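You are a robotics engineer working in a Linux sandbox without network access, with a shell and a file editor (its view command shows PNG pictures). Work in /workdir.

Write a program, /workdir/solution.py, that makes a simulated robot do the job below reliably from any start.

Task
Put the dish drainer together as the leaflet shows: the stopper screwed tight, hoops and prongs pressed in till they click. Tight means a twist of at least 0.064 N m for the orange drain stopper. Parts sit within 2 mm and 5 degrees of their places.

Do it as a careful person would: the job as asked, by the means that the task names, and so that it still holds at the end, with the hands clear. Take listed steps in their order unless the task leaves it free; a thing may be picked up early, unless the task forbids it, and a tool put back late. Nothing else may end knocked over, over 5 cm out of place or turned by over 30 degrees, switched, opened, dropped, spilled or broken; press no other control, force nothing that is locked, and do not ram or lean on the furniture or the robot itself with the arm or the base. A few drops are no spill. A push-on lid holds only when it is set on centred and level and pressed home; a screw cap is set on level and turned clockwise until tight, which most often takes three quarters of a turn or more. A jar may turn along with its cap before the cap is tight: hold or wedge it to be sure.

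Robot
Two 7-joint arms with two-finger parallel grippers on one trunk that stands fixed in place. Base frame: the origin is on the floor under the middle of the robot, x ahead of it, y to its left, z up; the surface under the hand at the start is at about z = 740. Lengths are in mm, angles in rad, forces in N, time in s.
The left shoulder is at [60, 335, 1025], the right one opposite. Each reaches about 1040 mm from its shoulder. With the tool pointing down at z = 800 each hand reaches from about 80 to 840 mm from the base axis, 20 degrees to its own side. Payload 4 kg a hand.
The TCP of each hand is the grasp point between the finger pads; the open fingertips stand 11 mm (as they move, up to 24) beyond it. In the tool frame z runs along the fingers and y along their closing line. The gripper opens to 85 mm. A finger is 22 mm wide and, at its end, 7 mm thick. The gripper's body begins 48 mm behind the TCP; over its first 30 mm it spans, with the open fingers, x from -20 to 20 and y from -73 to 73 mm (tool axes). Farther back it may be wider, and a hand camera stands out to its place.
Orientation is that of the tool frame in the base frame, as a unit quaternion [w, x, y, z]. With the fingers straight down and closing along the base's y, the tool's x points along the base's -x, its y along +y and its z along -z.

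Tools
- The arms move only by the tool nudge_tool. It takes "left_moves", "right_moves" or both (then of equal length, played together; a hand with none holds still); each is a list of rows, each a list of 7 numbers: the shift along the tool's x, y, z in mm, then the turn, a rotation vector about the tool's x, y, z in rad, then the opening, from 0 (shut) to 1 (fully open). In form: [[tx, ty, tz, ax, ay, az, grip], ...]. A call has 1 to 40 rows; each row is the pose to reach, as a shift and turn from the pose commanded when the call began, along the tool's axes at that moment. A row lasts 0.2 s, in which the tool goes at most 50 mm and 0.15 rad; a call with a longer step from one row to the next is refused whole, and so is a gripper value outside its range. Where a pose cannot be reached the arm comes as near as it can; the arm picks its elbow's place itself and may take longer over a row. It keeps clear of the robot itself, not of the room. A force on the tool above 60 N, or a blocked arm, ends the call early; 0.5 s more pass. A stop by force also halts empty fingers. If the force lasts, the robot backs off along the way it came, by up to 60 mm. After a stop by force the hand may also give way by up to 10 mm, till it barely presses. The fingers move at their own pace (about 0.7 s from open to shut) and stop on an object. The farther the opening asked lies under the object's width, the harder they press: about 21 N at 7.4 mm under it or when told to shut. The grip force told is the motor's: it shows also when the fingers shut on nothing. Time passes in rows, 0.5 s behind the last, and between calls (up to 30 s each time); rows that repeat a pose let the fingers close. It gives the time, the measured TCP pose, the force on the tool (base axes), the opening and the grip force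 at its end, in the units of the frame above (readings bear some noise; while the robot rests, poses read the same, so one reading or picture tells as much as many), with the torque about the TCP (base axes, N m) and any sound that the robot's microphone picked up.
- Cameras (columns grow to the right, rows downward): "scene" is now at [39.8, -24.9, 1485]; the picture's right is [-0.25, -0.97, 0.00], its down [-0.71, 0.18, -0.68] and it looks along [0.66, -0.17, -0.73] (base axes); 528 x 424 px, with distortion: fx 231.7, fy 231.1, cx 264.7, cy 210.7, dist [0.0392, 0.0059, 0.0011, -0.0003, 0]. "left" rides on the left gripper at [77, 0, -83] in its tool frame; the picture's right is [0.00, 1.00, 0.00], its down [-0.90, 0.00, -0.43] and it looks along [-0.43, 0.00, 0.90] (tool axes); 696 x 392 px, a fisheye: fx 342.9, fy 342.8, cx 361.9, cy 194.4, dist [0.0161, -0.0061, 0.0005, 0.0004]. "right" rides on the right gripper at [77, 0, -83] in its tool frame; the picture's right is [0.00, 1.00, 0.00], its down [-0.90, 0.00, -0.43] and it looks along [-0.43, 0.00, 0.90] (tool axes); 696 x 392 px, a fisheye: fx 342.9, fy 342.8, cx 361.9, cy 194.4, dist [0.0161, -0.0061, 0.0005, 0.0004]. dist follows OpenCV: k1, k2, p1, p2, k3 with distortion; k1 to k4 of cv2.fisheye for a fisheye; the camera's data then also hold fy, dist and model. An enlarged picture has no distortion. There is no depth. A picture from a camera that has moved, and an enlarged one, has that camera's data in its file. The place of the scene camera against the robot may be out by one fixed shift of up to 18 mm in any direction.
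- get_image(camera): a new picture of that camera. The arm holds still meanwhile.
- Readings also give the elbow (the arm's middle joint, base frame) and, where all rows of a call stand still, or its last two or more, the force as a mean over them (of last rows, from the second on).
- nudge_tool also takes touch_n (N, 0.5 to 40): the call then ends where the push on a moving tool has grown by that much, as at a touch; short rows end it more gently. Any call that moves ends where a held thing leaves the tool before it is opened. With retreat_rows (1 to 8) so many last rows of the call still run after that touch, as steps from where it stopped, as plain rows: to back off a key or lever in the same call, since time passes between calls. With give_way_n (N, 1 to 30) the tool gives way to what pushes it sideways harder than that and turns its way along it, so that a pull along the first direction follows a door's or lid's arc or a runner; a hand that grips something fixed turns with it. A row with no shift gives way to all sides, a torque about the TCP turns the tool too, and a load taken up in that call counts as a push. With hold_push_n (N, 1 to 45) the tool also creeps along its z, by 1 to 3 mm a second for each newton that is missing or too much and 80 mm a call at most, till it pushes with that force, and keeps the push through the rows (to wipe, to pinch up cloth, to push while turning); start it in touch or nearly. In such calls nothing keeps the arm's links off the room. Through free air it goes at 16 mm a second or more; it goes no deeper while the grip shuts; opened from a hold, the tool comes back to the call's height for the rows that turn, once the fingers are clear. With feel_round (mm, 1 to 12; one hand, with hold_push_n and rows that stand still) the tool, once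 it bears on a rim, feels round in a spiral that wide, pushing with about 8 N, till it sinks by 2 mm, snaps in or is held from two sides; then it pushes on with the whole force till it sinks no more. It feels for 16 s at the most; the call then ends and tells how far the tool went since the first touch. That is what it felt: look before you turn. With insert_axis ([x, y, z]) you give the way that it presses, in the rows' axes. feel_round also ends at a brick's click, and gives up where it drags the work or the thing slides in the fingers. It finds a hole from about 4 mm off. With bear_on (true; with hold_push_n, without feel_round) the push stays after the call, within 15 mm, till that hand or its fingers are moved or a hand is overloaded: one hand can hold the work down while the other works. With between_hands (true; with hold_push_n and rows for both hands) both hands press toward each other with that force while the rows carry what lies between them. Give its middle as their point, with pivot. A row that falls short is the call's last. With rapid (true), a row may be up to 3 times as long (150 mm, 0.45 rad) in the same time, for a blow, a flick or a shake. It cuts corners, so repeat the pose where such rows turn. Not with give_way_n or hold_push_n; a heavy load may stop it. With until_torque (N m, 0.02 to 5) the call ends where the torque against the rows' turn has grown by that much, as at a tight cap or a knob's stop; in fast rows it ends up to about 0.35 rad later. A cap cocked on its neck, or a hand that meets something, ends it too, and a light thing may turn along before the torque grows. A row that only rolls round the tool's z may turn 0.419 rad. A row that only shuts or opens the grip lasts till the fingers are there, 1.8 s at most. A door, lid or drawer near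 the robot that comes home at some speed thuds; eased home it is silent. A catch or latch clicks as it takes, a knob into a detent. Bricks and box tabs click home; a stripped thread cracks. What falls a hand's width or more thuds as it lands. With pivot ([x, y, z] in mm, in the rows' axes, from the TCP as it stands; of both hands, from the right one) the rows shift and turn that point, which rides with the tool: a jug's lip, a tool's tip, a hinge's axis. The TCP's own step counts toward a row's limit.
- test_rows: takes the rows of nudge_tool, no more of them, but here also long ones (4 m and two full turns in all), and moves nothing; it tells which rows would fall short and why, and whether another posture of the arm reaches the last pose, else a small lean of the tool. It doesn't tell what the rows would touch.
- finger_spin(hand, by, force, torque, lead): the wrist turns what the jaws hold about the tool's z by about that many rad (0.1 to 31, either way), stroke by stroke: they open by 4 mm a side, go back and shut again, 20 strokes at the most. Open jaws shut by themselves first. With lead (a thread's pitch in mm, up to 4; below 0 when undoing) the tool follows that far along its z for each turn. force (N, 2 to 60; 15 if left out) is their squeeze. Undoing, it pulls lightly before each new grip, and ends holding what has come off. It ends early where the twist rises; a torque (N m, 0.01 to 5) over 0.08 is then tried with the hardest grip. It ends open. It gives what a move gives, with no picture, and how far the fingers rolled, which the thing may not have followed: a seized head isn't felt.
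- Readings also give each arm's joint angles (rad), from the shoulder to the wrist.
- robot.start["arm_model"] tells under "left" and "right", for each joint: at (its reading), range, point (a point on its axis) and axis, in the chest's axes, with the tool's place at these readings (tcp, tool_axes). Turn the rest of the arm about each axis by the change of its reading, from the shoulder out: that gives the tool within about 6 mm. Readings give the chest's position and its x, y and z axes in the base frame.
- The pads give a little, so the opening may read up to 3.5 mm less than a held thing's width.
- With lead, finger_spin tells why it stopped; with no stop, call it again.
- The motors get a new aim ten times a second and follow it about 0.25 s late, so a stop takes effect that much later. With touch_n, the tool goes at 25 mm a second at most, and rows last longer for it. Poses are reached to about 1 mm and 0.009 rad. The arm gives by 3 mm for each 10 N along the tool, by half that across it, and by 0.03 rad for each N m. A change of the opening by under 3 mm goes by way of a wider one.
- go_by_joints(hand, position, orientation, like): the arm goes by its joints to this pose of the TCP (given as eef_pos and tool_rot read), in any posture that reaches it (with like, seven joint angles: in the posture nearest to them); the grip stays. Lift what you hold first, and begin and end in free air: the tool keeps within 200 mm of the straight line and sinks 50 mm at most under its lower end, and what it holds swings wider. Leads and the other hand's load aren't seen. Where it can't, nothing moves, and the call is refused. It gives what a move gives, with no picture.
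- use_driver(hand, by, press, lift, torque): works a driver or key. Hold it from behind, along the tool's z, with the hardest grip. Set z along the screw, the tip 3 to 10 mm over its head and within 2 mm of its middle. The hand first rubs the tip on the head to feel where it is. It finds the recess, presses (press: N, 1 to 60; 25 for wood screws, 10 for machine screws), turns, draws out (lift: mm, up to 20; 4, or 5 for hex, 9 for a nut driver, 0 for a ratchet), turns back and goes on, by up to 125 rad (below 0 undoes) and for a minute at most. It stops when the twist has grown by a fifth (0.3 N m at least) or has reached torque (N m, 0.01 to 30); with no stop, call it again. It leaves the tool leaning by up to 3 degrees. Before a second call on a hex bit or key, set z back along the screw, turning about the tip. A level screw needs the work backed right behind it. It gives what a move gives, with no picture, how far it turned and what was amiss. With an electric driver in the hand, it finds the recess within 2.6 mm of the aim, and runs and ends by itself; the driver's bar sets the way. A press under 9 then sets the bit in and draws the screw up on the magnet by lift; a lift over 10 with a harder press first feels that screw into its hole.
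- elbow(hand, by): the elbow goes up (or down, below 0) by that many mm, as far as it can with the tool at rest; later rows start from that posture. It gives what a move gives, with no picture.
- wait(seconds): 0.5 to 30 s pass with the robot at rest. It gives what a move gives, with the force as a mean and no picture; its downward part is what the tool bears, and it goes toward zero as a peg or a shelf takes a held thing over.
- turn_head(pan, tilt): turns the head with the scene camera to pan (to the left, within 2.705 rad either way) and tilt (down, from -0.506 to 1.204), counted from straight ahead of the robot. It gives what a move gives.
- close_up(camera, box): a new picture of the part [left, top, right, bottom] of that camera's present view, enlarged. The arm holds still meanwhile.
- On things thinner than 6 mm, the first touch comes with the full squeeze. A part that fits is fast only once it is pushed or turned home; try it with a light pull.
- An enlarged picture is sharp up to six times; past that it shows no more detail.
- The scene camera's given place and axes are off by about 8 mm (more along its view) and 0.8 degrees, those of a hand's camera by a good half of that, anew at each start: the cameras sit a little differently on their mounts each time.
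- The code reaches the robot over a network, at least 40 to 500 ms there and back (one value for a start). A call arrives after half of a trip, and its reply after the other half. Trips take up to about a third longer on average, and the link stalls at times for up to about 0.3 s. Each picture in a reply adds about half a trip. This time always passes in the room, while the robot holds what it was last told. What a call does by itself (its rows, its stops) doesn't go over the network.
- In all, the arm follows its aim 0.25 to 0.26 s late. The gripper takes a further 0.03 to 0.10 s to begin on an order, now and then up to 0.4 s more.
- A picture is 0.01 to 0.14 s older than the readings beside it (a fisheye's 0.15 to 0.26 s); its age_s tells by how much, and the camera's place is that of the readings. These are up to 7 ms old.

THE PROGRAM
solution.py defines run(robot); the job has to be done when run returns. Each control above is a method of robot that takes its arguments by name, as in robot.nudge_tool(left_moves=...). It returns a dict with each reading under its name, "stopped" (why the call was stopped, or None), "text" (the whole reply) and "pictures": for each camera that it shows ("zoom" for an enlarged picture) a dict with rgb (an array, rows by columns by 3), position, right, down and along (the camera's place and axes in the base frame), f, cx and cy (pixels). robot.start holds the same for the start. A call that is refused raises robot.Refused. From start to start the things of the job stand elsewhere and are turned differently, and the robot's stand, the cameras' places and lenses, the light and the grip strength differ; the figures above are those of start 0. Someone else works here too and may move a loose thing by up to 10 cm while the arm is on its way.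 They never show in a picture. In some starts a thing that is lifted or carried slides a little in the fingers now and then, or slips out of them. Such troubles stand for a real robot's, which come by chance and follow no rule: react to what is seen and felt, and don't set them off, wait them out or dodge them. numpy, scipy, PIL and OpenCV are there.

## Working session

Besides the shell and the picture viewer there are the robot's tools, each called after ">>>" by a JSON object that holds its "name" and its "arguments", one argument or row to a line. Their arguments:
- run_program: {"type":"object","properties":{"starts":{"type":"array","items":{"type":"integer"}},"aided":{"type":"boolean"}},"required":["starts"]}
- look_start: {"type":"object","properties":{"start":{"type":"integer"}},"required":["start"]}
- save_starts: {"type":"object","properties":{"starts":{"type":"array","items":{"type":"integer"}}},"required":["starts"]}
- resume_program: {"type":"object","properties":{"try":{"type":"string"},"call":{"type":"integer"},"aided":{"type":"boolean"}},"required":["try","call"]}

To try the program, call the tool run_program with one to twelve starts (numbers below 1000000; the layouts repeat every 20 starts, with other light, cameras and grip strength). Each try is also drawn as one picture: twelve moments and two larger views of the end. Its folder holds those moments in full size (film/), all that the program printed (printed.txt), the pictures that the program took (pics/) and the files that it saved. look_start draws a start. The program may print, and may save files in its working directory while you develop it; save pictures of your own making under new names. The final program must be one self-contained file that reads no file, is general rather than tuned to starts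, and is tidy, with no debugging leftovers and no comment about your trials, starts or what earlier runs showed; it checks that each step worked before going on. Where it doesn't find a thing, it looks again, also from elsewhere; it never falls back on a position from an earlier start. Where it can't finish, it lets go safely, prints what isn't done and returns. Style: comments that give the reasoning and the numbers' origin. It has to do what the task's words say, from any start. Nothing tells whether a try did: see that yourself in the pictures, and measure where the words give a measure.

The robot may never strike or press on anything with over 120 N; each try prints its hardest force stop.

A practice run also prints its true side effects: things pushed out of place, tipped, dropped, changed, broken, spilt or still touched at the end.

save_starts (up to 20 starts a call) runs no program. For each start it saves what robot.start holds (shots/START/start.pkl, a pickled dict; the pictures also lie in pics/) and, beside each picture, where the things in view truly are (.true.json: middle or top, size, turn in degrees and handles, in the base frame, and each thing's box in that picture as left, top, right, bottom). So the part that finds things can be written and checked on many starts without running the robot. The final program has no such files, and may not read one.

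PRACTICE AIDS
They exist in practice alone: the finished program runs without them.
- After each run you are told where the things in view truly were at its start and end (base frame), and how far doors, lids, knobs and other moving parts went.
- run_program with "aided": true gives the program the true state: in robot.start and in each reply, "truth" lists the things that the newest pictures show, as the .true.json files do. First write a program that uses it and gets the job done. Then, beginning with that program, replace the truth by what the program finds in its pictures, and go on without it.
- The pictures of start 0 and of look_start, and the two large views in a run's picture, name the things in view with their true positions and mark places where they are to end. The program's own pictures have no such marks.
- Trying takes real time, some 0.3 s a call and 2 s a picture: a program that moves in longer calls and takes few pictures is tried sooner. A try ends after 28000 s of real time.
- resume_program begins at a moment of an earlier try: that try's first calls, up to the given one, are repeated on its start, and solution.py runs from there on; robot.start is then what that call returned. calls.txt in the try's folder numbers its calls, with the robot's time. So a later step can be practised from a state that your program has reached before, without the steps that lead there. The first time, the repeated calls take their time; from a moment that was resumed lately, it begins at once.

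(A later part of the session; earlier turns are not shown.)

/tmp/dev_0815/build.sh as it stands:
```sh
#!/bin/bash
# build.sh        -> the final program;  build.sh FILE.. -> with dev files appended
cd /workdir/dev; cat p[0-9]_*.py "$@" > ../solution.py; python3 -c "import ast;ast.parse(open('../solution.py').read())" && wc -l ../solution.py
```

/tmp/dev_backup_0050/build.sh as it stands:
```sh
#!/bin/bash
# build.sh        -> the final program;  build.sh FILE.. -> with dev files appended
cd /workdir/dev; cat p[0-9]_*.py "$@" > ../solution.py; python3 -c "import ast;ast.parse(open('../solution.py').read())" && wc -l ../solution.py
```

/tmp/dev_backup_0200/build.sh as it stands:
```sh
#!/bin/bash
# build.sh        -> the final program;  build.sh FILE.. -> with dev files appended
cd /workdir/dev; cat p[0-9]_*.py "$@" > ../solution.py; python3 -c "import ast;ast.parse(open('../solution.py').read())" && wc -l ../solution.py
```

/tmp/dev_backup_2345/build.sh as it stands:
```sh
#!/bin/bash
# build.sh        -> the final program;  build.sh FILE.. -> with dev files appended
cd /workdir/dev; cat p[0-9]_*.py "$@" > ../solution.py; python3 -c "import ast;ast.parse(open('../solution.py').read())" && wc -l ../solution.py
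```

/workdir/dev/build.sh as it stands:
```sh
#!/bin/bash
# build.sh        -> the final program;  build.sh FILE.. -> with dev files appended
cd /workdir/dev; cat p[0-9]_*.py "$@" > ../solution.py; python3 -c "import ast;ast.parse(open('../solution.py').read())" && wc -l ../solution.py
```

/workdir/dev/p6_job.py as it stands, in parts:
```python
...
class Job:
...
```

```bash
cd /workdir/dev; grep -n "wide_view\|BURNT\|'light'" p[0-9]_*.py; grep -n "def view_pose" -A40 p5_plan.py
```

```text
p2_vision.py:8:BURNT = 250     # from this red on, a colour has lost its hue: orange looks like wood, and wood white
p2_vision.py:107:    if name == 'light':
p3_find.py:19:        light = seen('light', BOARD + 3) + 0.01
p3_find.py:80:            sight *= 1 - 0.8 * cv2.blur((image[..., 2] >= BURNT).astype(float), (11, 11))
p3_find.py:214:        return (red[valid] < BURNT).sum() / max(valid.sum(), valid.size / 2)
p6_job.py:104:                    shots += [arm.close_up(point + block(*[(-zoom, zoom)] * 3))] if zoom else self.wide_view(point)
p6_job.py:107:    def wide_view(self, point):
p6_job.py:112:        burnt = point + (10.0 * np.argwhere(valid & (red >= BURNT)) - 200) @ (X, Y)
300:def view_pose(scene, point, roll, slant, distance, load):
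301-    """A pose from which the camera sees the point, as near to that roll and slant as may be.
302-
303-    The slant is the hand's lean toward the camera's side.  The point is seen 0.2 rad above the
304-    picture's middle, clear of the fingers, and so from 14 degrees more than the slant."""
305-    aim = apply(MOUNT, distance * np.array([0, -math.sin(0.2), math.cos(0.2)]))
306-    yaw = roll - math.pi + math.atan2(*(point - SHOULDER)[1::-1])
307-    best, limit = None, math.inf
308-    changes = itertools.product(np.arange(-5, 6) * 0.15, np.arange(-5, 6) * 0.15, (0, 0.4, -0.4, 0.8, -0.8))
309-    for change in sorted(changes, key=lambda c: math.hypot(c[0], c[1], c[2] / 2)):
310-        cost = 4 * math.hypot(change[0], change[1], change[2] / 2)
311-        if cost > limit:
312-            break
313-        lean = change[:2] - slant * np.array([math.cos(yaw + change[2]), math.sin(yaw + change[2])])
314-        if np.linalg.norm(lean) < 0.9:
315-            T = scene.raised(hand_pose(point, lean, yaw + change[2]) @ shift(-aim), load)
316-            cost += scene.strain(T, point) + np.linalg.norm(within_reach(T) - T) / 30
317-            if cost < limit and abs(roll_of(T) - roll) < 1.6:
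318-                best, limit = T, cost
319-    return best
```

```bash
cd /workdir
cat dev/p1_core.py
```

```text
"""Put the dish drainer together in the leaflet's order: stopper, four prongs, six hoops,
cutlery holder, divider.

Every thing is a small solid model that is fitted to the edges in the right hand camera's
pictures, after that camera has been calibrated on the drainer base.  Each part is looked at just
before it is gripped, and again, together with its socket, just before it goes in, so a thing that
was moved or that slid in the fingers is noticed.  A step counts as done only when the click or
the twist was there and the pictures show the part in its place; after any surprise the table is
looked over anew.

The right hand does the work.  A part that isn't upright is first gripped anew: a stout one by way
of the table, a slender one by way of the left hand.  One that has fallen among others is fished
or dragged out.  Lengths are in mm, angles in rad, forces in N; a pose is a 4 x 4 matrix.
"""
import itertools
import math
from collections import namedtuple
from functools import lru_cache, partial

import cv2
import numpy as np
from scipy.ndimage import uniform_filter
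from scipy.spatial import ConvexHull, cKDTree
from scipy.spatial.transform import Rotation

# ---------------------------------------------------------------------------- poses

X, Y, Z = np.eye(3)
DEG = math.pi / 180


def unit(v):
    v = np.asarray(v, float)
    return v / np.maximum(np.linalg.norm(v, axis=-1, keepdims=True), 1e-9)


def pose(rotation=np.eye(3), position=(0, 0, 0)):
    T = np.eye(4)
    T[:3, :3], T[:3, 3] = rotation, position
    return T


def shift(*v):
    return pose(position=np.ravel(v))


def up(height):
    return shift(0, 0, height)


def turn(vector):
    return pose(cv2.Rodrigues(np.asarray(vector, float))[0])


def inv(T):
    return pose(T[:3, :3].T, -T[:3, :3].T @ T[:3, 3])


def apply(T, points):
    return np.asarray(points, float) @ T[:3, :3].T + T[:3, 3]


def rotvec(T):
    return Rotation.from_matrix(T[:3, :3]).as_rotvec()


def angle(a, b):
    return math.acos(np.clip(unit(a) @ unit(b), -1, 1))


def yaw_of(T):
    return math.atan2(T[1, 0], T[0, 0])


def nudged(T, step, centre=(0, 0, 0)):
    """T shifted by step[:3] and turned by step[3:6] about its own point `centre` (outer axes)."""
    c = apply(T, centre)
    return shift(c + step[:3]) @ turn(step[3:6]) @ shift(-c) @ T


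def swing(a, b):
    """The least turn that takes direction a to direction b."""
    axis = np.cross(a, b)
    if np.linalg.norm(axis) < 1e-9:
        axis = np.cross(a, Y if abs(unit(a)[1]) < 0.9 else X)
    return turn(unit(axis) * angle(a, b))


# ---------------------------------------------------------------------------- solid models
# Overall sizes and the details were measured on enlarged pictures of the parts.  A model is a
# union of convex pieces, each given by its corners; z = 0 is the foot of the upright part.

def block(x, y, z):
    return np.array(list(itertools.product(x, y, z)), float)


def circle(radius, z=0.0, n=20):
    a = np.arange(n) * 2 * math.pi / n
    return np.stack([radius * np.cos(a), radius * np.sin(a), np.full(n, float(z))], 1)


def lathe(*profile, at=(0, 0, 0)):
    """A round piece through the (height, radius) pairs."""
    return np.vstack([circle(r, z) for z, r in profile]) + at


def plate(half_thickness, *outline):
    """A flat piece in the x-z plane through the (height, half width) pairs."""
    return np.vstack([block((-w, w), (-half_thickness, half_thickness), (z,)) for z, w in outline])


def hoop_pieces():
    """8 mm wire in the x-z plane: legs 80 apart with collars and pegs, bends of radius 22."""
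    pieces = []
    for side in (-1, 1):
        foot = (40 * side, 0, 0)
        pieces += [lathe((0, 2.7), (0.8, 3.5), (11, 3.5), at=foot),
                   lathe((11, 5.5), (14.6, 5.6), (16, 4.6), at=foot),
                   lathe((16, 4.08), (58, 4.08), at=foot)]
        bend = [apply(shift(18 * side, 0, 58) @ turn(-Y * side * a) @ shift(22 * side, 0, 0),
                      circle(4.08)) for a in np.linspace(0, math.pi / 2, 5)]
        pieces += [np.vstack(pair) for pair in zip(bend, bend[1:])]
    bar = apply(shift(0, 0, 80) @ turn(Y * math.pi / 2), lathe((-18, 4.08), (18, 4.08)))
    return pieces + [bar]


def skin(pieces, spacing, out=0.0):
    """Points about `spacing` apart on the union of the pieces, or `out` mm outside it."""
    hulls = [ConvexHull(p) for p in pieces]
    points = []
    for hull in hulls:
        for corners, plane in zip(hull.points[hull.simplices], hull.equations):
            n = int(np.linalg.norm(corners - corners[[1, 2, 0]], axis=1).max() / spacing) + 1
            w = np.array([(i, j, n - i - j) for i in range(n + 1) for j in range(n + 1 - i)]) / n
            points.append(w @ corners + out * plane[:3])
    points = np.vstack(points)
    points = points[np.unique(np.floor(points / spacing), axis=0, return_index=True)[1]]
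    for hull in hulls:
        height = (points @ hull.equations[:, :3].T + hull.equations[:, 3]).max(1)
        points = points[height > 0.7 * out - 0.3]
    return points


class Model:
    """A rigid thing: its name, the colour class that shows it and its convex pieces."""

    def __init__(self, name, colour, pieces, spacing=3.0, round_=False):
        self.name, self.colour, self.pieces, self.round = name, colour, pieces, round_
        self.corners = np.vstack(pieces)
        self.centre = (self.corners.min(0) + self.corners.max(0)) / 2
        self.radius = np.linalg.norm(self.corners - self.centre, axis=1).max()
        self.skin = skin(pieces, spacing)
        # The turns about z that leave a part as it is.
        self.turns = [turn(Z * a) for a in np.arange(0, 360, 15 if round_ else 180) * DEG]

    def lowest(self, T):
        return apply(T, self.corners)[:, 2].min()

    def alike(self, T, near):
        """Of the poses that are the same as T, the one that is turned least from `near`."""
        M = inv(T) @ near
        a = math.atan2(M[1, 0] - M[0, 1], M[0, 0] + M[1, 1])
        return T @ turn(Z * (a if self.round else round(a / math.pi) * math.pi))

    def apart(self, A, B):
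        """How far any point moves from pose A to pose B."""
        return np.linalg.norm(apply(self.alike(A, B) - B, self.corners), axis=1).max()


Thing = namedtuple('Thing', 'model pose')


def middle_of(thing):
    return apply(thing.pose, thing.model.centre)


STOPPER = Model('stopper', 'orange', [
    lathe((0, 5), (1, 5.8), (12, 5.8)), lathe((12, 12), (13.5, 12)),
    lathe((13.5, 11.8), (14.5, 12.8), (27, 12.8), (28, 11.8))], 2.0, True)
PRONG = Model('prong', 'orange', [
    lathe((0, 5), (1, 6), (13, 6)), lathe((13, 8.55), (17, 8.6), (22, 7.2)),
    lathe((22, 7.2), (89, 6.1), (93.5, 4.8), (96, 2.6))], 3.0, True)
HOOP = Model('hoop', 'white', hoop_pieces())
HOLDER = Model('holder', 'white', [block((-24, 24), (-40, 40), (0, 72))], 4.0)
HOLDER.skin = HOLDER.skin[(HOLDER.skin[:, 2] < 71) | (abs(HOLDER.skin[:, :2]) > (21, 37)).any(1)]   # it is open
DIVIDER = Model('divider', 'orange', [
    plate(1.2, (0, 18.8), (4, 20.8), (66, 20.8), (70, 14)), plate(1.2, (70, 14), (88, 12))])

# The base, with x along its length and z = 0 on the table; the leaflet's "from above" has the
# hoops on the left, the prongs at the top (+y) and the holder's seat on the right (+x).
FLOOR = 5.0
HOOP_SOCKETS = [(-125.0 + 26 * i, y) for i in range(6) for y in (5.0, -75.0)]
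PRONG_SOCKETS = [(x, 65.0) for x in (-111.0, -37.0, 37.0, 111.0)]
DRAIN = (43.0, -45.0)
SEAT = (108.0, -35.0)
HOOP_TOP, PRONG_TOP, DRAIN_TOP, SEAT_TOP = 16.6, 18.6, 17.6, 18.0
# Each socket: its place, the height of its top, its outer radius and its bore's radius.
SOCKETS = ([(p, HOOP_TOP, 6.65, 3.72) for p in HOOP_SOCKETS]
           + [(p, PRONG_TOP, 9.67, 6.2) for p in PRONG_SOCKETS] + [(DRAIN, DRAIN_TOP, 11.85, 6.45)])
SEAT_INNER, SEAT_OUTER = (24.55, 40.6), (27.65, 43.65)


def walls(centre, inner, outer, top):
    """Four walls round a rectangle."""
    (a, b), (c, d) = inner, outer
    sides = [block((s * a, s * c), (-d, d), (0, top)) for s in (-1, 1)]
    sides += [block((-c, c), (s * b, s * d), (0, top)) for s in (-1, 1)]
    return [side + (*centre, 0) for side in sides]


BASE = Model('base', 'teal', [block((-150, 150), (-100, 100), (0, FLOOR))]
             + walls((0, 0), (146, 96), (150, 100), 22) + walls(SEAT, SEAT_INNER, SEAT_OUTER, SEAT_TOP)
             + [lathe((FLOOR, r), (top, r), at=(*p, 0)) for p, top, r, _ in SOCKETS], 4.0)

# What else stands on the table.  The boards are 9 thick and carry the parts in black stands.
BOARD = 9.0
HOOP_STANDS = [(-105.0 + 42 * i, 36.0) for i in range(6)]
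LEG_STANDS = [(x, y + leg) for x, y in HOOP_STANDS for leg in (-40, 40)]
PRONG_STANDS = [(-90.0 + 60 * i, -60.0) for i in range(4)]
# black, bare: points that are on a stand, and beside one.  places: where parts stand on it.
Board = namedtuple('Board', 'model black bare places')
BOARDS = [
    Board(Model('hoop board', None, [block((-130, 130), (-95, 95), (0, BOARD))]
                + [lathe((BOARD, 7), (21, 7), at=(*p, 0)) for p in LEG_STANDS]
                + [lathe((BOARD, 10), (21, 10), at=(*p, 0)) for p in PRONG_STANDS], 5.0),
          LEG_STANDS + PRONG_STANDS,
          [(x + 21, y) for x, y in LEG_STANDS] + [(x + 30, y - dy) for x, y in PRONG_STANDS for dy in (0, 22)],
          [Thing(HOOP, shift(*p, BOARD) @ turn(Z * math.pi / 2)) for p in HOOP_STANDS]
          + [Thing(PRONG, shift(*p, BOARD)) for p in PRONG_STANDS]),
    Board(Model('fittings board', None, [block((-80, 80), (-95, 95), (0, BOARD)),
                                         block((-61, -9), (-66, -54), (BOARD, 29)),
                                         lathe((BOARD, 11), (18, 11), at=(45, -55, 0))], 5.0),
          [(-55, -60), (-15, -60), (45, -61), (45, -49), (45, -55), (-35, -60)],
          [(12, -58), (-72, -60), (68, -55), (-35, -76), (-35, -44), (45, -76), (45, -34), (-105, -60)],
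          [Thing(DIVIDER, shift(-35, -60, BOARD))])]


# ---------------------------------------------------------------------------- the gripper

FULL_OPENING = 85.0


def fingertip(gap):
    """How far the fingertips stand beyond the TCP: 11 when open, 24 when shut."""
    return 24.0 - 13.0 * (min(max(gap, 0.0), FULL_OPENING) / FULL_OPENING) ** 2.5


def finger_boxes(gap):
    """The pads, their backs and the knuckles, as (x, y, z) ranges in the tool frame."""
    g, tip = gap / 2, fingertip(gap)
    one = [((-11, 11), (g, g + 7), (tip - 38, tip)),
           ((-8, 8), (g + 7, g + 14), (tip - 45, tip - 6.5)),
           ((-19, 19), (g, g + 34), (tip - 60, tip - 39))]
    return [box for x, y, z in one for box in ((x, y, z), (x, (-y[1], -y[0]), z))]


def hand_boxes(gap):
    """The whole hand as boxes, measured on side views of it."""
    w = 58 + 0.22 * gap
    return np.array(finger_boxes(gap) + [
        ((-20, 20), (-w, w), (-100, -48)),           # palm and linkage
        ((-39, 39), (-39, 39), (-150, -97)),         # motor housing
        ((-48, 48), (-55, 55), (-360, -150)),        # wrist
        ((38, 100), (-14, 14), (-126, -84)),         # camera on its stalk
        ((-56, -30), (-25, 25), (-123, -84)),        # box opposite the camera
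        ((30, 81), (-48, 48), (-172, -135))], float)  # the wrist's sensor head


HAND_CORNERS = np.vstack([block(*box) for gap in (0, FULL_OPENING) for box in hand_boxes(gap)])
```

```bash
cd /workdir; sed -n 1,299p dev/p5_plan.py
```

```text
# ---------------------------------------------------------------------------- the scene

TABLE = 740.0       # from the task; the base's fitted pose gives it more exactly
TRAVEL = 128.0      # the hand and its load travel this high; a prong in its stand reaches 105


class Scene:
    """What is known to be where."""

    def __init__(self):
        self.base = None
        self.fitted = []        # the parts that are in place, with poses in the base's frame
        self.loose = []
        self.obstacles = []     # the boards, and the left hand while it holds a part
        self.plan = None        # the table as the last survey showed it
        self.headroom = TRAVEL

    @property
    def table(self):
        return TABLE if self.base is None else self.base[2, 3]

    def parts(self, without=None):
        return ([Thing(model, self.base @ T) for model, T in self.fitted]
                + [part for part in self.loose if part is not without])

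    def replace(self, part, *by):
        self.loose = [other for other in self.loose if other is not part] + list(by)

    def points(self, without=None):
        """Points all over the things, in the order of their x."""
        things = [Thing(BASE, self.base), *self.obstacles, *self.parts(without)]
        points = np.vstack([apply(T, model.skin) for model, T in things])
        return np.asfortranarray(points[np.argsort(points[:, 0])])

    def trespass(self, T, work):
        """How many mm the hand at T stands out toward the leaflet or the wall on the right.

        The leaflet leans back by 27 degrees and is 265 high.  It may begin right behind the base,
        or behind the point that the hand works on."""
        x, y, z = (apply(T, HAND_CORNERS) - (0, 0, self.table)).T
        back = work[0] + 30
        if self.base is not None:
            back = max(back, apply(self.base, BASE.corners)[:, 0].max() + 15)
        return max(((x - back - 0.5 * z) * (z < 290)).max(), min(work[1] - 120, -680) - y.min(), 0)

    def strain(self, T, work=None):
        """The cost of a pose of the tool; infinite if the arm can't take it."""
        q = joints_for(T)
        wrist = T[:3, 3] - HAND * T[:3, 2]
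        if q is None or wrist[0] < 170:     # that is where the trunk begins
            return math.inf
        room = min((q - JOINT_LOW).min(), (JOINT_HIGH - q).min())
        if room < 0:
            return math.inf
        trespass = self.trespass(T, T[:3, 3] if work is None else work)
        return angle(T[:3, 2], -Z) ** 2 + max(0.3 - room, 0) + trespass / 40

    def raised(self, T, load=(), height=None):
        """T, lifted till the hand and its load (points in the tool frame) are that high."""
        lowest = apply(T, np.vstack([HAND_CORNERS, *load]))[:, 2].min()
        return shift(0, 0, max(self.table + (height or self.headroom) - lowest, 0)) @ T

    def free(self, T, gap, points, margin):
        """Whether the hand can come straight down to T without meeting the table or the points."""
        boxes = hand_boxes(gap)
        boxes += np.where(np.arange(len(boxes)) < 4, margin, margin + 3)[:, None, None] * np.array([-1, 1])
        up = np.where(abs(T[2, :3]) < 1e-6, 1e-6, T[2, :3])
        middles, spans = apply(T, boxes.mean(2)), np.ptp(boxes, axis=2) / 2 @ abs(T[:3, :3].T)
        if (middles - spans)[:, 2].min() < self.table - 1:
            return False
        for box, low, high in zip(boxes, middles - spans, middles + spans):
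            near = points[slice(*np.searchsorted(points[:, 0], (low[0], high[0])))]
            near = near[(near[:, 1] > low[1]) & (near[:, 1] < high[1]) & (near[:, 2] > low[2])]
            # The heights of the hand at which each point is between each pair of the box's sides.
            heights = (apply(inv(T), near)[:, :, None] - box) / up[:, None]
            if (heights.max(2).min(1) > np.maximum(heights.min(2).max(1), 0)).any():
                return False
        return True

    def bare_poses(self, part, attitude):
        """Poses of the part in that attitude, turned any way, on three bare spots near it."""
        plan, step, model = self.plan, 6.0, part.model
        grid = np.stack(np.meshgrid(np.arange(200, 700, step), np.arange(-750, 250, step), indexing='ij'), -1)
        wood = plan.at(plan.wood, grid) > 0.5
        taken = np.clip(((self.points()[:, :2] - grid[0, 0]) / step).astype(int), 0, np.array(wood.shape) - 1)
        wood[tuple(taken.T)] = wood[[0, -1]] = wood[:, [0, -1]] = False
        room = step * cv2.distanceTransform(wood.astype(np.uint8), cv2.DIST_L2, 5)
        roomy, spots = grid[room >= min(model.radius + 45, 0.9 * room.max())], []
        for spot in roomy[np.argsort(np.linalg.norm(roomy - middle_of(part)[:2], axis=1))]:
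            if len(spots) < 3 and all(np.linalg.norm(spot - other) > 90 for other in spots):
                spots.append(spot)
        T = pose(attitude[:3, :3]) @ shift(-model.centre)
        return [shift(*spot, self.table - model.lowest(T)) @ turn(Z * yaw) @ T
                for spot in spots for yaw in np.arange(0, 360, 30) * DEG]

    def handy(self, T):
        """Whether the hand can lean halfway toward the top of a part that lies at T, as it must to stand it up."""
        top = T[:2, 2]
        return abs(T[2, 2]) > 0.5 or self.strain(hand_pose(T[:3, 3], 0.8 * top, math.atan2(top[1], top[0]))) < 0.8


# ---------------------------------------------------------------------------- planning a grip

# tool: the tool's pose in the part's frame.  width: the part's, between the pads.
Grasp = namedtuple('Grasp', 'tool width cost')
# Where the gripped point lies on the pad (across it, and from its tip), and that place's cost.
PAD_SPOTS = ((0, 14, 0.0), (0, 7, 0.2), (4, 5.5, 0.4), (-4, 5.5, 0.4), (0, 4, 0.5),
             (7, 4, 0.7), (-7, 4, 0.7), (0, 2, 1.0), (0, -1, 1.5))
FIRM = 0.65     # a slender part is pressed in only with a grasp that costs less than this


def grasps(point, closing, width, cost=0.0, toward=-Z, tilts=range(-165, 181, 15)):
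    """Grasps of one point, with the hand turned from `toward` about the line along which it closes."""
    side = unit(np.cross(closing, toward))
    frame = pose(np.stack([side, closing, np.cross(side, closing)], 1), point)
    turned = [(frame @ turn(Y * tilt * DEG), cost + 0.5 * min(abs(tilt * DEG), 1)) for tilt in tilts]
    return [Grasp(T @ shift(-across, 0, depth - fingertip(width)), width, cost + extra)
            for T, cost in turned for across, depth, extra in PAD_SPOTS]


def endwise(point, width, cost):
    return grasps(point, Z, width, cost, X) + grasps(point, -Z, width, cost, X)


def by_cost(lists):
    return sorted(itertools.chain(*lists), key=lambda grasp: grasp.cost)


# The first point of each part is the one for a part that stands upright.
GRASPS = {model: by_cost(lists) for model, lists in {
    STOPPER: [grasps((0, 0, 20.5), Y, 25.5), grasps((0, 0, 5), Y, 11.6, 0.7), endwise((0, 0, 14), 28, 1.0)],
    PRONG: [grasps((0, 0, 74), Y, 13), grasps((0, 0, 63), Y, 13.3, 0.1), grasps((0, 0, 85), Y, 12.8, 0.7)],
    HOOP: [grasps((0, 0, 80), Y, 8), grasps((40, 0, 39), X, 8, 0.7), grasps((-40, 0, 39), X, 8, 0.7),
           endwise((0, 0, 80), 8, 0.9)],
    HOLDER: [grasps((0, 0, 59), X, 48), grasps((0, 0, 36), X, 48, 0.5), endwise((22.7, 0, 36), 72, 1.0)],
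    DIVIDER: [grasps((0, 0, 76), Y, 2.4), grasps((0, 0, 87), Y, 2.4, 0.1), grasps((0, 0, 52), X, 41.6, 0.7)],
}.items()}


def round_about(axis):
    return apply(swing(Z, axis), circle(1.0, n=12)[:6])


# A part that has fallen among others is fished out by whatever can be reached: by one of these
# points, with the width there and the lines along which the fingers may close.
HANDLES = {
    STOPPER: [((0, 0, 20.5), 25.5, round_about(Z)), ((0, 0, 5), 11.6, round_about(Z))],
    PRONG: [((0, 0, z), width, round_about(Z))
            for z, width in ((2, 12), (16, 17), (34, 14), (48, 13.6), (63, 13.3), (77, 13), (90, 12))],
    HOOP: [((x, 0, z), 8, round_about(Z)) for x in (-40, 40) for z in (0, 27, 39, 51)]
    + [((x, 0, 80), 8, round_about(X)) for x in (-12, 0, 12)]
    + [((math.copysign(18, a) + 22 * math.sin(a), 0, 58 + 22 * math.cos(a)), 10,
        round_about((math.cos(a), 0, -math.sin(a)))) for a in (-1.3, -0.8, -0.3, 0.3, 0.8, 1.3)],
    HOLDER: [((0, y, z), 48, [X]) for y in (-28, 0, 28) for z in (12, 36, 60)]
    + [((x, y, 36), 72, [Z]) for x in (-20, 20) for y in (-28, 0, 28)]
    + [((x, y, 70), 2.5, [X]) for x in (-22.7, 22.7) for y in (-22, 22)]       # by a wall, from inside and out
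    + [((0, y, 70), 2.5, [Y]) for y in (-38.7, 38.7)],
    DIVIDER: [((0, 0, z), 41.6, [X]) for z in (10, 22, 34, 46, 58)]
    + [((x, 0, z), 2.4, [Y]) for x, z in [(0, 2), (0, 86), *itertools.product((-19, 19), (8, 34, 58))]]}


def fishing_grasps(model, T):
    """Grasps of a part at T by its handles, from above.  None of them is firm."""
    above = T[2, :3]
    return by_cost(grasps(point, way * line, width, 1 + abs(line @ above), -above, range(-45, 46, 15))
                   for point, width, lines in HANDLES[model] for line in lines if abs(line @ above) < 0.62
                   for way in (1, -1))


# pose: the part's, where the hand goes to.  gap: the opening on the way in or out.
Stop = namedtuple('Stop', 'cost pose gap')


def turnings(model, T):
    """The poses in which the part looks as it does at T; a round one's begin with y level."""
    if model.round and abs(T[2, 2]) < 0.95:
        level = unit(np.cross(Z, T[:3, 2]))
        T = pose(np.stack([np.cross(level, T[:3, 2]), level, T[:3, 2]], 1), T[:3, 3])
    return [T @ S for S in model.turns]


def best_stop(scene, model, poses, points, gaps, grasp, now):
    """The cheapest of the part's poses at which the hand fits, with this grasp; or None.

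    `gaps` are the openings to try, as room beside the part.  `now` is where the tool is."""
    options = []
    for P in poses:
        T = P @ grasp.tool
        if T[2, 2] < -0.45 and abs(T[2, 1]) < 0.62:     # leaning 63 degrees at most, closing about level
            cost = scene.strain(T)
            if cost < math.inf:
                top = scene.raised(T, [apply(inv(grasp.tool), model.corners)])
                short = np.linalg.norm(within_reach(top) - top)
                if short < 15:
                    options.append((cost + short / 30 + 0.02 * (1 - T[:3, 0] @ now[:3, 0]), P))
    found = []
    for cost, P in sorted(options, key=lambda option: option[0]):
        if found and cost > min(stop.cost for stop in found):
            break
        T = P @ grasp.tool
        if scene.free(T, grasp.width, points, 1.0):
            for k, (room, margin) in enumerate(gaps):
                gap = min(grasp.width + 2 * room, FULL_OPENING)
                if scene.free(T, gap, points, margin):
                    found.append(Stop(cost + 0.25 * k, P, gap))
                    break
    return min(found, key=lambda stop: stop.cost, default=None)


# Room beside the part and margin to other things: ample if that can be had, else tight.
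PICK_GAPS = ((8, 6.0), (8, 2.5), (4, 1.5), (2.2, 0.8))
DROP_GAPS = ((5, 5.0), (2.2, 0.8))


def plan_pick(scene, part, onward, now):
    """The cheapest (grasp, stop) to pick the part up; onward(grasp, now) gives its next stop.

    With no onward, the part is only to be fished out."""
    model, points = part.model, scene.points(without=part)
    poses, choice = (turnings(*part), GRASPS[model]) if onward else ([part.pose], fishing_grasps(*part))
    best, limit = None, math.inf
    for grasp in choice:
        if grasp.cost >= limit:
            break
        if hand_meets(apply(inv(grasp.tool), model.skin), grasp.width + 4):
            continue
        pick = best_stop(scene, model, poses, points, PICK_GAPS, grasp, now)
        if pick and grasp.cost + pick.cost < limit:
            drop = onward(grasp, pick.pose @ grasp.tool) if onward else pick._replace(cost=0)
            if drop and grasp.cost + pick.cost + drop.cost < limit:
                best, limit = (grasp, pick), grasp.cost + pick.cost + drop.cost
    return best


def plan_drag(scene, part, random):
    """For a part that no grasp can reach: a pose in which the shut fingers bear on its top, and
    the level stroke that drags it toward the open; or None."""
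    points, own = scene.points(without=part), apply(part.pose, part.model.skin)
    neighbours = cKDTree(points[points[:, 2] > own[:, 2].min() + 2])

    def crowding(stroke):
        """How much of the part runs into things, less the room round it.  A little counts for the
        way to the middle of the arm's reach, and so does chance."""
        distances = neighbours.query(own[::4] + np.multiply.outer((0.3, 0.6, 1), stroke)[:, None] + 2 * Z)[0]
        return (300 * (distances < 2.5).mean() - distances[-1].clip(max=50).mean()
                - 0.15 * stroke[:2] @ unit((450, -300) - own[:, :2].mean(0)) + random.normal(0, 1.5))

    tips, poses = block((-11, 11), (-7, 7), (fingertip(0),)), []
    for spot in random.choice(own, 3000):
        T = hand_pose((0, 0, 0), random.normal(0, 0.35, 2), random.uniform(0, 2 * math.pi))
        edge = sorted(apply(T, tips), key=lambda corner: corner[2])[:2]
        top = own[np.linalg.norm(own[:, :2] - spot[:2], axis=1) < 3, 2].max()
        T = shift(np.r_[spot[:2], top] - np.mean(edge, 0)) @ T
        if scene.free(T, 0, points, 1.0) and scene.free(up(4) @ T, 0, own, 0.0):
            # Near its middle the part follows best.
            poses.append((scene.strain(T) + np.linalg.norm(spot - own.mean(0)) / 60, T))
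    for stroke in sorted(np.vstack([circle(28, n=12), circle(15, n=12)]), key=crowding):
        for cost, T in sorted(poses, key=lambda option: option[0])[:150]:
            if cost < math.inf and all(scene.free(shift(s * stroke) @ T, 0, points, 1.0) for s in (0.5, 1)):
                return T, stroke
    return None


def hand_meets(points, gap, margin=0.0):
    """Whether any of the points, given in the tool frame, is within the margin of the hand."""
    boxes, points = hand_boxes(gap), points[:, None]
    return ((points > boxes[:, :, 0] - margin) & (points < boxes[:, :, 1] + margin)).all(2).any()


# A slender part that lies flat can't be stood up on the table, so the left hand holds it upright
# in the air, like a vice: level, from the left, by one of these (point, width)s.
VICE = np.array([400.0, 0.0, 215.0])    # the part's foot, over the table; the cameras hang 100 lower
VICE_HOLDS = {PRONG: [((0, 0, 34), 14.2)], HOOP: [((40, 0, 34), 8), ((-40, 0, 34), 8)], DIVIDER: [((0, 0, 18), 41.6)]}
VICE_ROOM = 30.0
LEFT_HAND = Model('left hand', None, [block(*box) for box in hand_boxes(40)], 8.0)


def vice_hold(scene, model, right):
    """The left tool's pose, away from the right tool's, and the part's width there."""
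    foot = VICE + scene.table * Z
    point, width = max(VICE_HOLDS[model], key=lambda hold: np.linalg.norm(foot + hold[0] - right[:3, 3]))
    return pose(np.stack([-Z, X, -Y], 1), foot + point) @ shift(0, 0, 14 - fingertip(width)), width


def vice_stop(scene, model, grasp, _now):
    """The part's pose in the vice at which the right hand can offer it best; or None."""
    options, gap = [], min(grasp.width + 16, FULL_OPENING)
    for S in model.turns:
        P = shift(VICE + scene.table * Z) @ S
        T = P @ grasp.tool
        if scene.strain(T) < math.inf and np.linalg.norm(within_reach(scene.raised(T)) - T) < 5:
            left, _ = vice_hold(scene, model, T)
            if not hand_meets(apply(inv(T) @ left, LEFT_HAND.skin), gap, 2.0):
                options.append(Stop(0.2 * (1 - T[1, 2]), P, gap))
    return min(options, key=lambda stop: stop.cost, default=None)
```

```bash
cd /workdir; dev/build.sh; awk 'length>120{print FILENAME": "FNR}' solution.py; grep -n "open(\|pickle\|truth\|log(" solution.py; python3 -m pyflakes solution.py 2>/dev/null | head; cp solution.py /tmp/solution_final_0930.py
```

```text
2137 ../solution.py
```

>>> {"name": "run_program", "arguments": {
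  "starts": [255,257,258,259,244,240,250]
}}

```text
start 255: the program ran to its end; ended at 893 s after 511 calls; force stops 0; side effects: none; picture: runs/027_start255/film.png
truly, at the start (base frame, mm): teal drainer base middle [411.0, -198.0, 751.0], turned -90.0 degrees; white cutlery holder middle [256.0, -348.0, 776.0], turned 161.0 degrees; orange cutlery divider middle [363.0, -497.0, 793.0], turned -77.0 degrees; white plate hoop middle [418.0, 231.0, 791.0], turned -94.0 degrees; white plate hoop middle [415.0, 189.0, 791.0], turned -94.0 degrees; white plate hoop middle [412.0, 147.0, 791.0], turned -94.0 degrees; white plate hoop middle [409.0, 105.0, 791.0], turned -94.0 degrees; white plate hoop middle [406.0, 63.0, 791.0], turned -94.0 degrees; white plate hoop middle [404.0, 22.0, 791.0], turned -94.0 degrees; orange glass prong middle [322.0, 222.0, 797.0], turned 86.0 degrees; orange glass prong middle [318.0, 163.0, 797.0], turned 86.0 degrees; orange glass prong middle [314.0, 103.0, 797.0], turned 86.0 degrees; orange glass prong middle [310.0, 43.0, 797.0], turned 86.0 degrees; orange drain stopper middle [509.0, -377.0, 754.0], turned 170.0 degrees; orange t-shirt middle [661.0, 429.0, 775.0], its own corners (two of the hem, then the upper outer ends) [[633.0, 395.0, 746.0], [644.0, 453.0, 745.0], [629.0, 515.0, 745.0], [698.0, 381.0, 745.0]], the middle of its top edge [677.0, 486.0, 766.0], 20% lying open; blue washing tub middle [650.0, 430.0, 775.0], turned -90.0 degrees
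truly, at the end (base frame, mm): teal drainer base middle [404.0, -201.0, 751.0], turned -86.0 degrees; white cutlery holder middle [378.0, -311.0, 781.0], turned 94.0 degrees; orange cutlery divider middle [378.0, -311.0, 792.0], turned -86.0 degrees; white plate hoop middle [370.0, -209.0, 787.0], turned -86.0 degrees; white plate hoop middle [368.0, -183.0, 787.0], turned -86.0 degrees; white plate hoop middle [366.0, -157.0, 787.0], turned -86.0 degrees; white plate hoop middle [364.0, -131.0, 787.0], turned 95.0 degrees; white plate hoop middle [362.0, -105.0, 787.0], turned -85.0 degrees; white plate hoop middle [360.0, -79.0, 787.0], turned -86.0 degrees; orange glass prong middle [478.0, -307.0, 793.0], turned 94.0 degrees; orange glass prong middle [472.0, -233.0, 793.0], turned 93.0 degrees; orange glass prong middle [466.0, -160.0, 793.0], turned 93.0 degrees; orange glass prong middle [461.0, -86.0, 793.0], turned 93.0 degrees; orange drain stopper middle [363.0, -248.0, 760.0], turned 172.0 degrees; fittings board middle [429.0, -518.0, 754.0], turned -78.0 degrees; dish cloth middle [366.0, 444.0, 740.0], its own corners [[238.0, 574.0, 741.0], [234.0, 325.0, 741.0], [487.0, 318.0, 741.0], [491.0, 568.0, 741.0]], 100% lying open
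The dish drainer is put together.

start 257: the program ran to its end; ended at 900 s after 506 calls; force stops 0; side effects: none; picture: runs/027_start257/film.png
truly, at the start (base frame, mm): teal drainer base middle [509.0, -200.0, 751.0], turned 90.0 degrees; white cutlery holder middle [341.0, -266.0, 776.0], turned -55.0 degrees; orange cutlery divider middle [339.0, -456.0, 793.0], turned -107.0 degrees; white plate hoop middle [414.0, 213.0, 791.0], turned -85.0 degrees; white plate hoop middle [417.0, 172.0, 791.0], turned -85.0 degrees; white plate hoop middle [421.0, 130.0, 791.0], turned -85.0 degrees; white plate hoop middle [425.0, 88.0, 791.0], turned -85.0 degrees; white plate hoop middle [428.0, 46.0, 791.0], turned -85.0 degrees; white plate hoop middle [432.0, 4.0, 791.0], turned -85.0 degrees; orange glass prong middle [320.0, 190.0, 797.0], turned 95.0 degrees; orange glass prong middle [326.0, 131.0, 797.0], turned 95.0 degrees; orange glass prong middle [331.0, 71.0, 797.0], turned 95.0 degrees; orange glass prong middle [336.0, 11.0, 797.0], turned 95.0 degrees; orange drain stopper middle [425.0, -590.0, 763.0], turned -18.0 degrees; hoop board middle [388.0, 106.0, 750.0], turned -85.0 degrees; dish drainer leaflet middle [772.0, -151.0, 873.0], turned -85.0 degrees
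truly, at the end (base frame, mm): teal drainer base middle [497.0, -211.0, 751.0], turned 89.0 degrees; white cutlery holder middle [534.0, -103.0, 781.0], turned -91.0 degrees; orange cutlery divider middle [534.0, -103.0, 792.0], turned -91.0 degrees; white plate hoop middle [532.0, -206.0, 787.0], turned -90.0 degrees; white plate hoop middle [532.0, -232.0, 787.0], turned -91.0 degrees; white plate hoop middle [532.0, -258.0, 787.0], turned -90.0 degrees; white plate hoop middle [531.0, -284.0, 787.0], turned -90.0 degrees; white plate hoop middle [531.0, -310.0, 787.0], turned -91.0 degrees; white plate hoop middle [531.0, -336.0, 787.0], turned 89.0 degrees; orange glass prong middle [434.0, -99.0, 793.0], turned 88.0 degrees; orange glass prong middle [433.0, -173.0, 793.0], turned 89.0 degrees; orange glass prong middle [432.0, -247.0, 793.0], turned 89.0 degrees; orange glass prong middle [431.0, -321.0, 793.0], turned 90.0 degrees; orange drain stopper middle [543.0, -168.0, 760.0], turned -25.0 degrees; hoop board middle [387.0, 106.0, 750.0], turned -85.0 degrees; dish drainer leaflet middle [772.0, -151.0, 873.0], turned -85.0 degrees
The dish drainer is put together.

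start 258: the program ran to its end; ended at 1453 s after 781 calls; force stops 0; side effects: none; picture: runs/027_start258/film.png
truly, at the start (base frame, mm): teal drainer base middle [517.0, -219.0, 751.0], turned 2.0 degrees; white cutlery holder middle [458.0, -667.0, 776.0], turned -76.0 degrees; orange cutlery divider middle [381.0, -498.0, 793.0], turned -80.0 degrees; white plate hoop middle [496.0, 179.0, 791.0], turned -87.0 degrees; white plate hoop middle [498.0, 137.0, 791.0], turned -87.0 degrees; white plate hoop middle [501.0, 95.0, 791.0], turned -87.0 degrees; white plate hoop middle [503.0, 53.0, 791.0], turned -87.0 degrees; white plate hoop middle [505.0, 11.0, 791.0], turned -87.0 degrees; white plate hoop middle [507.0, -31.0, 791.0], turned -87.0 degrees; orange glass prong middle [402.0, 158.0, 797.0], turned 93.0 degrees; orange glass prong middle [405.0, 99.0, 797.0], turned 93.0 degrees; orange glass prong middle [408.0, 39.0, 797.0], turned 93.0 degrees; orange glass prong middle [412.0, -21.0, 797.0], turned 93.0 degrees; orange drain stopper middle [287.0, -495.0, 754.0], turned -170.0 degrees; hoop board middle [467.0, 72.0, 750.0], turned -87.0 degrees; dish cloth middle [416.0, 394.0, 740.0], its own corners [[288.0, 524.0, 741.0], [284.0, 275.0, 741.0], [537.0, 268.0, 741.0], [541.0, 518.0, 741.0]], 100% lying open
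truly, at the end (base frame, mm): teal drainer base middle [500.0, -217.0, 751.0], turned 1.0 degrees; white cutlery holder middle [609.0, -251.0, 781.0], turned 1.0 degrees; orange cutlery divider middle [609.0, -251.0, 792.0], turned -179.0 degrees; white plate hoop middle [479.0, -253.0, 787.0], turned 1.0 degrees; white plate hoop middle [453.0, -253.0, 787.0], turned 1.0 degrees; white plate hoop middle [427.0, -253.0, 787.0], turned 1.0 degrees; white plate hoop middle [401.0, -254.0, 787.0], turned 1.0 degrees; white plate hoop middle [505.0, -252.0, 787.0], turned -179.0 degrees; white plate hoop middle [375.0, -254.0, 787.0], turned 1.0 degrees; orange glass prong middle [610.0, -150.0, 793.0], turned 91.0 degrees; orange glass prong middle [536.0, -152.0, 793.0], turned 91.0 degrees; orange glass prong middle [462.0, -153.0, 793.0], turned 92.0 degrees; orange glass prong middle [388.0, -154.0, 793.0], turned 91.0 degrees; orange drain stopper middle [544.0, -262.0, 760.0], turned -29.0 degrees; dish drainer leaflet middle [808.0, -339.0, 873.0], turned -93.0 degrees; hoop board middle [467.0, 72.0, 750.0], turned -87.0 degrees
Looking again: the hoop has left the fingers.
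Looking again: the fingers met something over the hoop.
The dish drainer is put together.

start 259: the program ran to its end; ended at 1012 s after 544 calls; force stops 0; side effects: none; picture: runs/027_start259/film.png
truly, at the start (base frame, mm): teal drainer base middle [589.0, -200.0, 751.0], turned 178.0 degrees; white cutlery holder middle [485.0, -451.0, 782.0], turned 80.0 degrees; orange cutlery divider middle [423.0, -526.0, 793.0], turned -80.0 degrees; white plate hoop middle [544.0, 170.0, 791.0], turned -86.0 degrees; white plate hoop middle [547.0, 128.0, 791.0], turned -86.0 degrees; white plate hoop middle [550.0, 87.0, 791.0], turned -86.0 degrees; white plate hoop middle [553.0, 45.0, 791.0], turned -86.0 degrees; white plate hoop middle [556.0, 3.0, 791.0], turned -86.0 degrees; white plate hoop middle [559.0, -39.0, 791.0], turned -86.0 degrees; orange glass prong middle [450.0, 149.0, 797.0], turned 94.0 degrees; orange glass prong middle [454.0, 89.0, 797.0], turned 94.0 degrees; orange glass prong middle [459.0, 29.0, 797.0], turned 94.0 degrees; orange glass prong middle [463.0, -31.0, 797.0], turned 94.0 degrees; orange drain stopper middle [642.0, -503.0, 754.0], turned -50.0 degrees; hoop board middle [516.0, 63.0, 750.0], turned -86.0 degrees; dish cloth middle [466.0, 394.0, 740.0], its own corners [[338.0, 524.0, 741.0], [334.0, 275.0, 741.0], [587.0, 268.0, 741.0], [591.0, 518.0, 741.0]], 100% lying open
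truly, at the end (base frame, mm): teal drainer base middle [596.0, -192.0, 751.0], turned -180.0 degrees; white cutlery holder middle [488.0, -158.0, 781.0], turned 0.0 degrees; orange cutlery divider middle [489.0, -159.0, 792.0], turned 0.0 degrees; white plate hoop middle [591.0, -157.0, 787.0], turned 0.0 degrees; white plate hoop middle [617.0, -157.0, 787.0], turned 0.0 degrees; white plate hoop middle [643.0, -157.0, 787.0], turned 0.0 degrees; white plate hoop middle [669.0, -157.0, 787.0], turned 1.0 degrees; white plate hoop middle [695.0, -156.0, 787.0], turned 0.0 degrees; white plate hoop middle [721.0, -156.0, 787.0], turned 0.0 degrees; orange glass prong middle [485.0, -258.0, 793.0], turned 63.0 degrees; orange glass prong middle [559.0, -257.0, 793.0], turned 90.0 degrees; orange glass prong middle [633.0, -257.0, 793.0], turned 89.0 degrees; orange glass prong middle [707.0, -256.0, 793.0], turned 90.0 degrees; orange drain stopper middle [553.0, -147.0, 760.0], turned -75.0 degrees; hoop board middle [516.0, 63.0, 750.0], turned -86.0 degrees; dish cloth middle [466.0, 394.0, 740.0], its own corners [[338.0, 524.0, 741.0], [334.0, 275.0, 741.0], [587.0, 268.0, 741.0], [591.0, 518.0, 741.0]], 100% lying open
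The dish drainer is put together.

start 244: the program ran to its end; ended at 1598 s after 932 calls; force stops 0; side effects: none; picture: runs/027_start244/film.png
truly, at the start (base frame, mm): teal drainer base middle [672.0, -226.0, 751.0], turned 89.0 degrees; white cutlery holder middle [731.0, -507.0, 785.0], turned 15.0 degrees; orange cutlery divider middle [670.0, -484.0, 793.0], turned -85.0 degrees; white plate hoop middle [731.0, 214.0, 791.0], turned -81.0 degrees; white plate hoop middle [737.0, 172.0, 791.0], turned -81.0 degrees; white plate hoop middle [744.0, 131.0, 791.0], turned -81.0 degrees; white plate hoop middle [750.0, 89.0, 791.0], turned -81.0 degrees; white plate hoop middle [757.0, 48.0, 791.0], turned -81.0 degrees; white plate hoop middle [763.0, 6.0, 791.0], turned -81.0 degrees; orange glass prong middle [639.0, 184.0, 797.0], turned 99.0 degrees; orange glass prong middle [649.0, 125.0, 797.0], turned 99.0 degrees; orange glass prong middle [658.0, 66.0, 797.0], turned 99.0 degrees; orange glass prong middle [667.0, 6.0, 797.0], turned 99.0 degrees; orange drain stopper middle [596.0, -476.0, 754.0], turned -75.0 degrees; hoop board middle [712.0, 105.0, 750.0], turned -81.0 degrees; dish cloth middle [666.0, 444.0, 740.0], its own corners [[538.0, 574.0, 741.0], [534.0, 325.0, 741.0], [787.0, 318.0, 741.0], [791.0, 568.0, 741.0]], 100% lying open
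truly, at the end (base frame, mm): teal drainer base middle [681.0, -222.0, 751.0], turned 86.0 degrees; white cutlery holder middle [723.0, -116.0, 781.0], turned 86.0 degrees; orange cutlery divider middle [723.0, -115.0, 792.0], turned -94.0 degrees; white plate hoop middle [716.0, -219.0, 787.0], turned 86.0 degrees; white plate hoop middle [714.0, -245.0, 787.0], turned -94.0 degrees; white plate hoop middle [712.0, -271.0, 787.0], turned -94.0 degrees; white plate hoop middle [711.0, -297.0, 787.0], turned -94.0 degrees; white plate hoop middle [709.0, -323.0, 787.0], turned -94.0 degrees; white plate hoop middle [707.0, -349.0, 787.0], turned -94.0 degrees; orange glass prong middle [623.0, -107.0, 793.0], turned 100.0 degrees; orange glass prong middle [618.0, -180.0, 793.0], turned 100.0 degrees; orange glass prong middle [613.0, -254.0, 793.0], turned 100.0 degrees; orange glass prong middle [608.0, -328.0, 793.0], turned 100.0 degrees; orange drain stopper middle [729.0, -182.0, 760.0], turned -61.0 degrees; hoop board middle [712.0, 105.0, 750.0], turned -81.0 degrees; dish drainer leaflet middle [1062.0, -151.0, 873.0], turned -105.0 degrees
Looking again: the fingers did not close on the holder.
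Looking again: a move was stopped: stopped in row 3 (right hand): the force on the tool changed by as much as was asked; the commanded pose now lies on the row's line, as far along as the tool got.
Looking again: the fingers did not close on the holder.
The dish drainer is put together.

start 240: the program ran to its end; ended at 877 s after 511 calls; force stops 0; side effects: none; picture: runs/027_start240/film.png
truly, at the start (base frame, mm): teal drainer base middle [699.0, -230.0, 751.0], turned 67.0 degrees; white cutlery holder middle [752.0, -513.0, 781.0], turned 131.0 degrees; orange cutlery divider middle [562.0, -495.0, 793.0], turned -88.0 degrees; white plate hoop middle [612.0, 214.0, 791.0], turned -85.0 degrees; white plate hoop middle [615.0, 172.0, 791.0], turned -85.0 degrees; white plate hoop middle [619.0, 130.0, 791.0], turned -85.0 degrees; white plate hoop middle [622.0, 88.0, 791.0], turned -85.0 degrees; white plate hoop middle [625.0, 46.0, 791.0], turned -85.0 degrees; white plate hoop middle [629.0, 4.0, 791.0], turned -85.0 degrees; orange glass prong middle [518.0, 191.0, 797.0], turned 95.0 degrees; orange glass prong middle [523.0, 131.0, 797.0], turned 95.0 degrees; orange glass prong middle [528.0, 72.0, 797.0], turned 95.0 degrees; orange glass prong middle [533.0, 12.0, 797.0], turned 95.0 degrees; orange drain stopper middle [489.0, -401.0, 754.0], turned 13.0 degrees; hoop board middle [585.0, 106.0, 750.0], turned -85.0 degrees; fittings board middle [623.0, -527.0, 754.0], turned -88.0 degrees
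truly, at the end (base frame, mm): teal drainer base middle [687.0, -245.0, 751.0], turned 66.0 degrees; white cutlery holder middle [764.0, -161.0, 781.0], turned 66.0 degrees; orange cutlery divider middle [764.0, -160.0, 792.0], turned -114.0 degrees; white plate hoop middle [721.0, -255.0, 787.0], turned -114.0 degrees; white plate hoop middle [711.0, -279.0, 787.0], turned -114.0 degrees; white plate hoop middle [700.0, -303.0, 787.0], turned -114.0 degrees; white plate hoop middle [689.0, -326.0, 787.0], turned -114.0 degrees; white plate hoop middle [679.0, -350.0, 787.0], turned -114.0 degrees; white plate hoop middle [668.0, -374.0, 787.0], turned -114.0 degrees; orange glass prong middle [674.0, -118.0, 793.0], turned 96.0 degrees; orange glass prong middle [643.0, -185.0, 793.0], turned 96.0 degrees; orange glass prong middle [613.0, -253.0, 793.0], turned 96.0 degrees; orange glass prong middle [583.0, -320.0, 793.0], turned 96.0 degrees; orange drain stopper middle [746.0, -225.0, 760.0], turned 59.0 degrees; dish drainer leaflet middle [983.0, -205.0, 873.0], turned -90.0 degrees; hoop board middle [587.0, 107.0, 750.0], turned -86.0 degrees
The dish drainer is put together.

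start 250: the program ran to its end; ended at 1045 s after 547 calls; force stops 0; side effects: none; picture: runs/027_start250/film.png
truly, at the start (base frame, mm): teal drainer base middle [497.0, -270.0, 751.0], turned 169.0 degrees; white cutlery holder middle [512.0, -580.0, 782.0], turned -160.0 degrees; orange cutlery divider middle [325.0, -529.0, 793.0], turned -80.0 degrees; white plate hoop middle [429.0, 172.0, 791.0], turned -81.0 degrees; white plate hoop middle [435.0, 131.0, 791.0], turned -81.0 degrees; white plate hoop middle [442.0, 89.0, 791.0], turned -81.0 degrees; white plate hoop middle [449.0, 48.0, 791.0], turned -81.0 degrees; white plate hoop middle [455.0, 6.0, 791.0], turned -81.0 degrees; white plate hoop middle [462.0, -35.0, 791.0], turned -81.0 degrees; orange glass prong middle [337.0, 143.0, 797.0], turned 99.0 degrees; orange glass prong middle [347.0, 83.0, 797.0], turned 99.0 degrees; orange glass prong middle [356.0, 24.0, 797.0], turned 99.0 degrees; orange glass prong middle [366.0, -35.0, 797.0], turned 99.0 degrees; orange drain stopper middle [469.0, -488.0, 763.0], turned 155.0 degrees; hoop board middle [411.0, 63.0, 750.0], turned -81.0 degrees; dish drainer leaflet middle [780.0, -250.0, 873.0], turned -90.0 degrees
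truly, at the end (base frame, mm): teal drainer base middle [484.0, -256.0, 751.0], turned 171.0 degrees; white cutlery holder middle [383.0, -203.0, 781.0], turned 171.0 degrees; orange cutlery divider middle [383.0, -204.0, 792.0], turned -9.0 degrees; white plate hoop middle [485.0, -220.0, 787.0], turned -9.0 degrees; white plate hoop middle [510.0, -225.0, 787.0], turned -9.0 degrees; white plate hoop middle [536.0, -229.0, 787.0], turned -9.0 degrees; white plate hoop middle [561.0, -233.0, 787.0], turned -9.0 degrees; white plate hoop middle [587.0, -237.0, 787.0], turned -10.0 degrees; white plate hoop middle [613.0, -242.0, 787.0], turned -10.0 degrees; orange glass prong middle [364.0, -301.0, 793.0], turned 96.0 degrees; orange glass prong middle [437.0, -314.0, 793.0], turned 96.0 degrees; orange glass prong middle [509.0, -326.0, 793.0], turned 95.0 degrees; orange glass prong middle [582.0, -338.0, 793.0], turned 96.0 degrees; orange drain stopper middle [449.0, -204.0, 760.0], turned 167.0 degrees; hoop board middle [410.0, 62.0, 750.0], turned -81.0 degrees; dish cloth middle [366.0, 394.0, 740.0], its own corners [[238.0, 524.0, 741.0], [234.0, 275.0, 741.0], [487.0, 268.0, 741.0], [491.0, 518.0, 741.0]], 100% lying open
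The dish drainer is put together.
```

```bash
cd /workdir
ls runs/027_start244 runs/027_start244/film | head -40; cat runs/027_start244/printed.txt | cut -c1-200; wc -l runs/027_start244/calls.txt; sed -n 1,5p runs/027_start244/calls.txt | cut -c1-250
```

```text
runs/027_start244:
calls.txt
film
film.png
pics
printed.txt
solution.py

runs/027_start244/film:
00_0s.png
01_36s.png
02_83s.png
03_158s.png
04_245s.png
05_379s.png
06_522s.png
07_807s.png
08_943s.png
09_1121s.png
10_1398s.png
11_1598s.png
Looking again: the fingers did not close on the holder.
Looking again: a move was stopped: stopped in row 3 (right hand): the force on the tool changed by as much as was asked; the commanded pose now lies on the row's line, as far along as the tool got.
Looking again: the fingers did not close on the holder.
The dish drainer is put together.
932 runs/027_start244/calls.txt
1 6.8 s nudge_tool
2 8.4 s nudge_tool
3 10.4 s nudge_tool
4 11.7 s elbow
5 12.7 s nudge_tool
```

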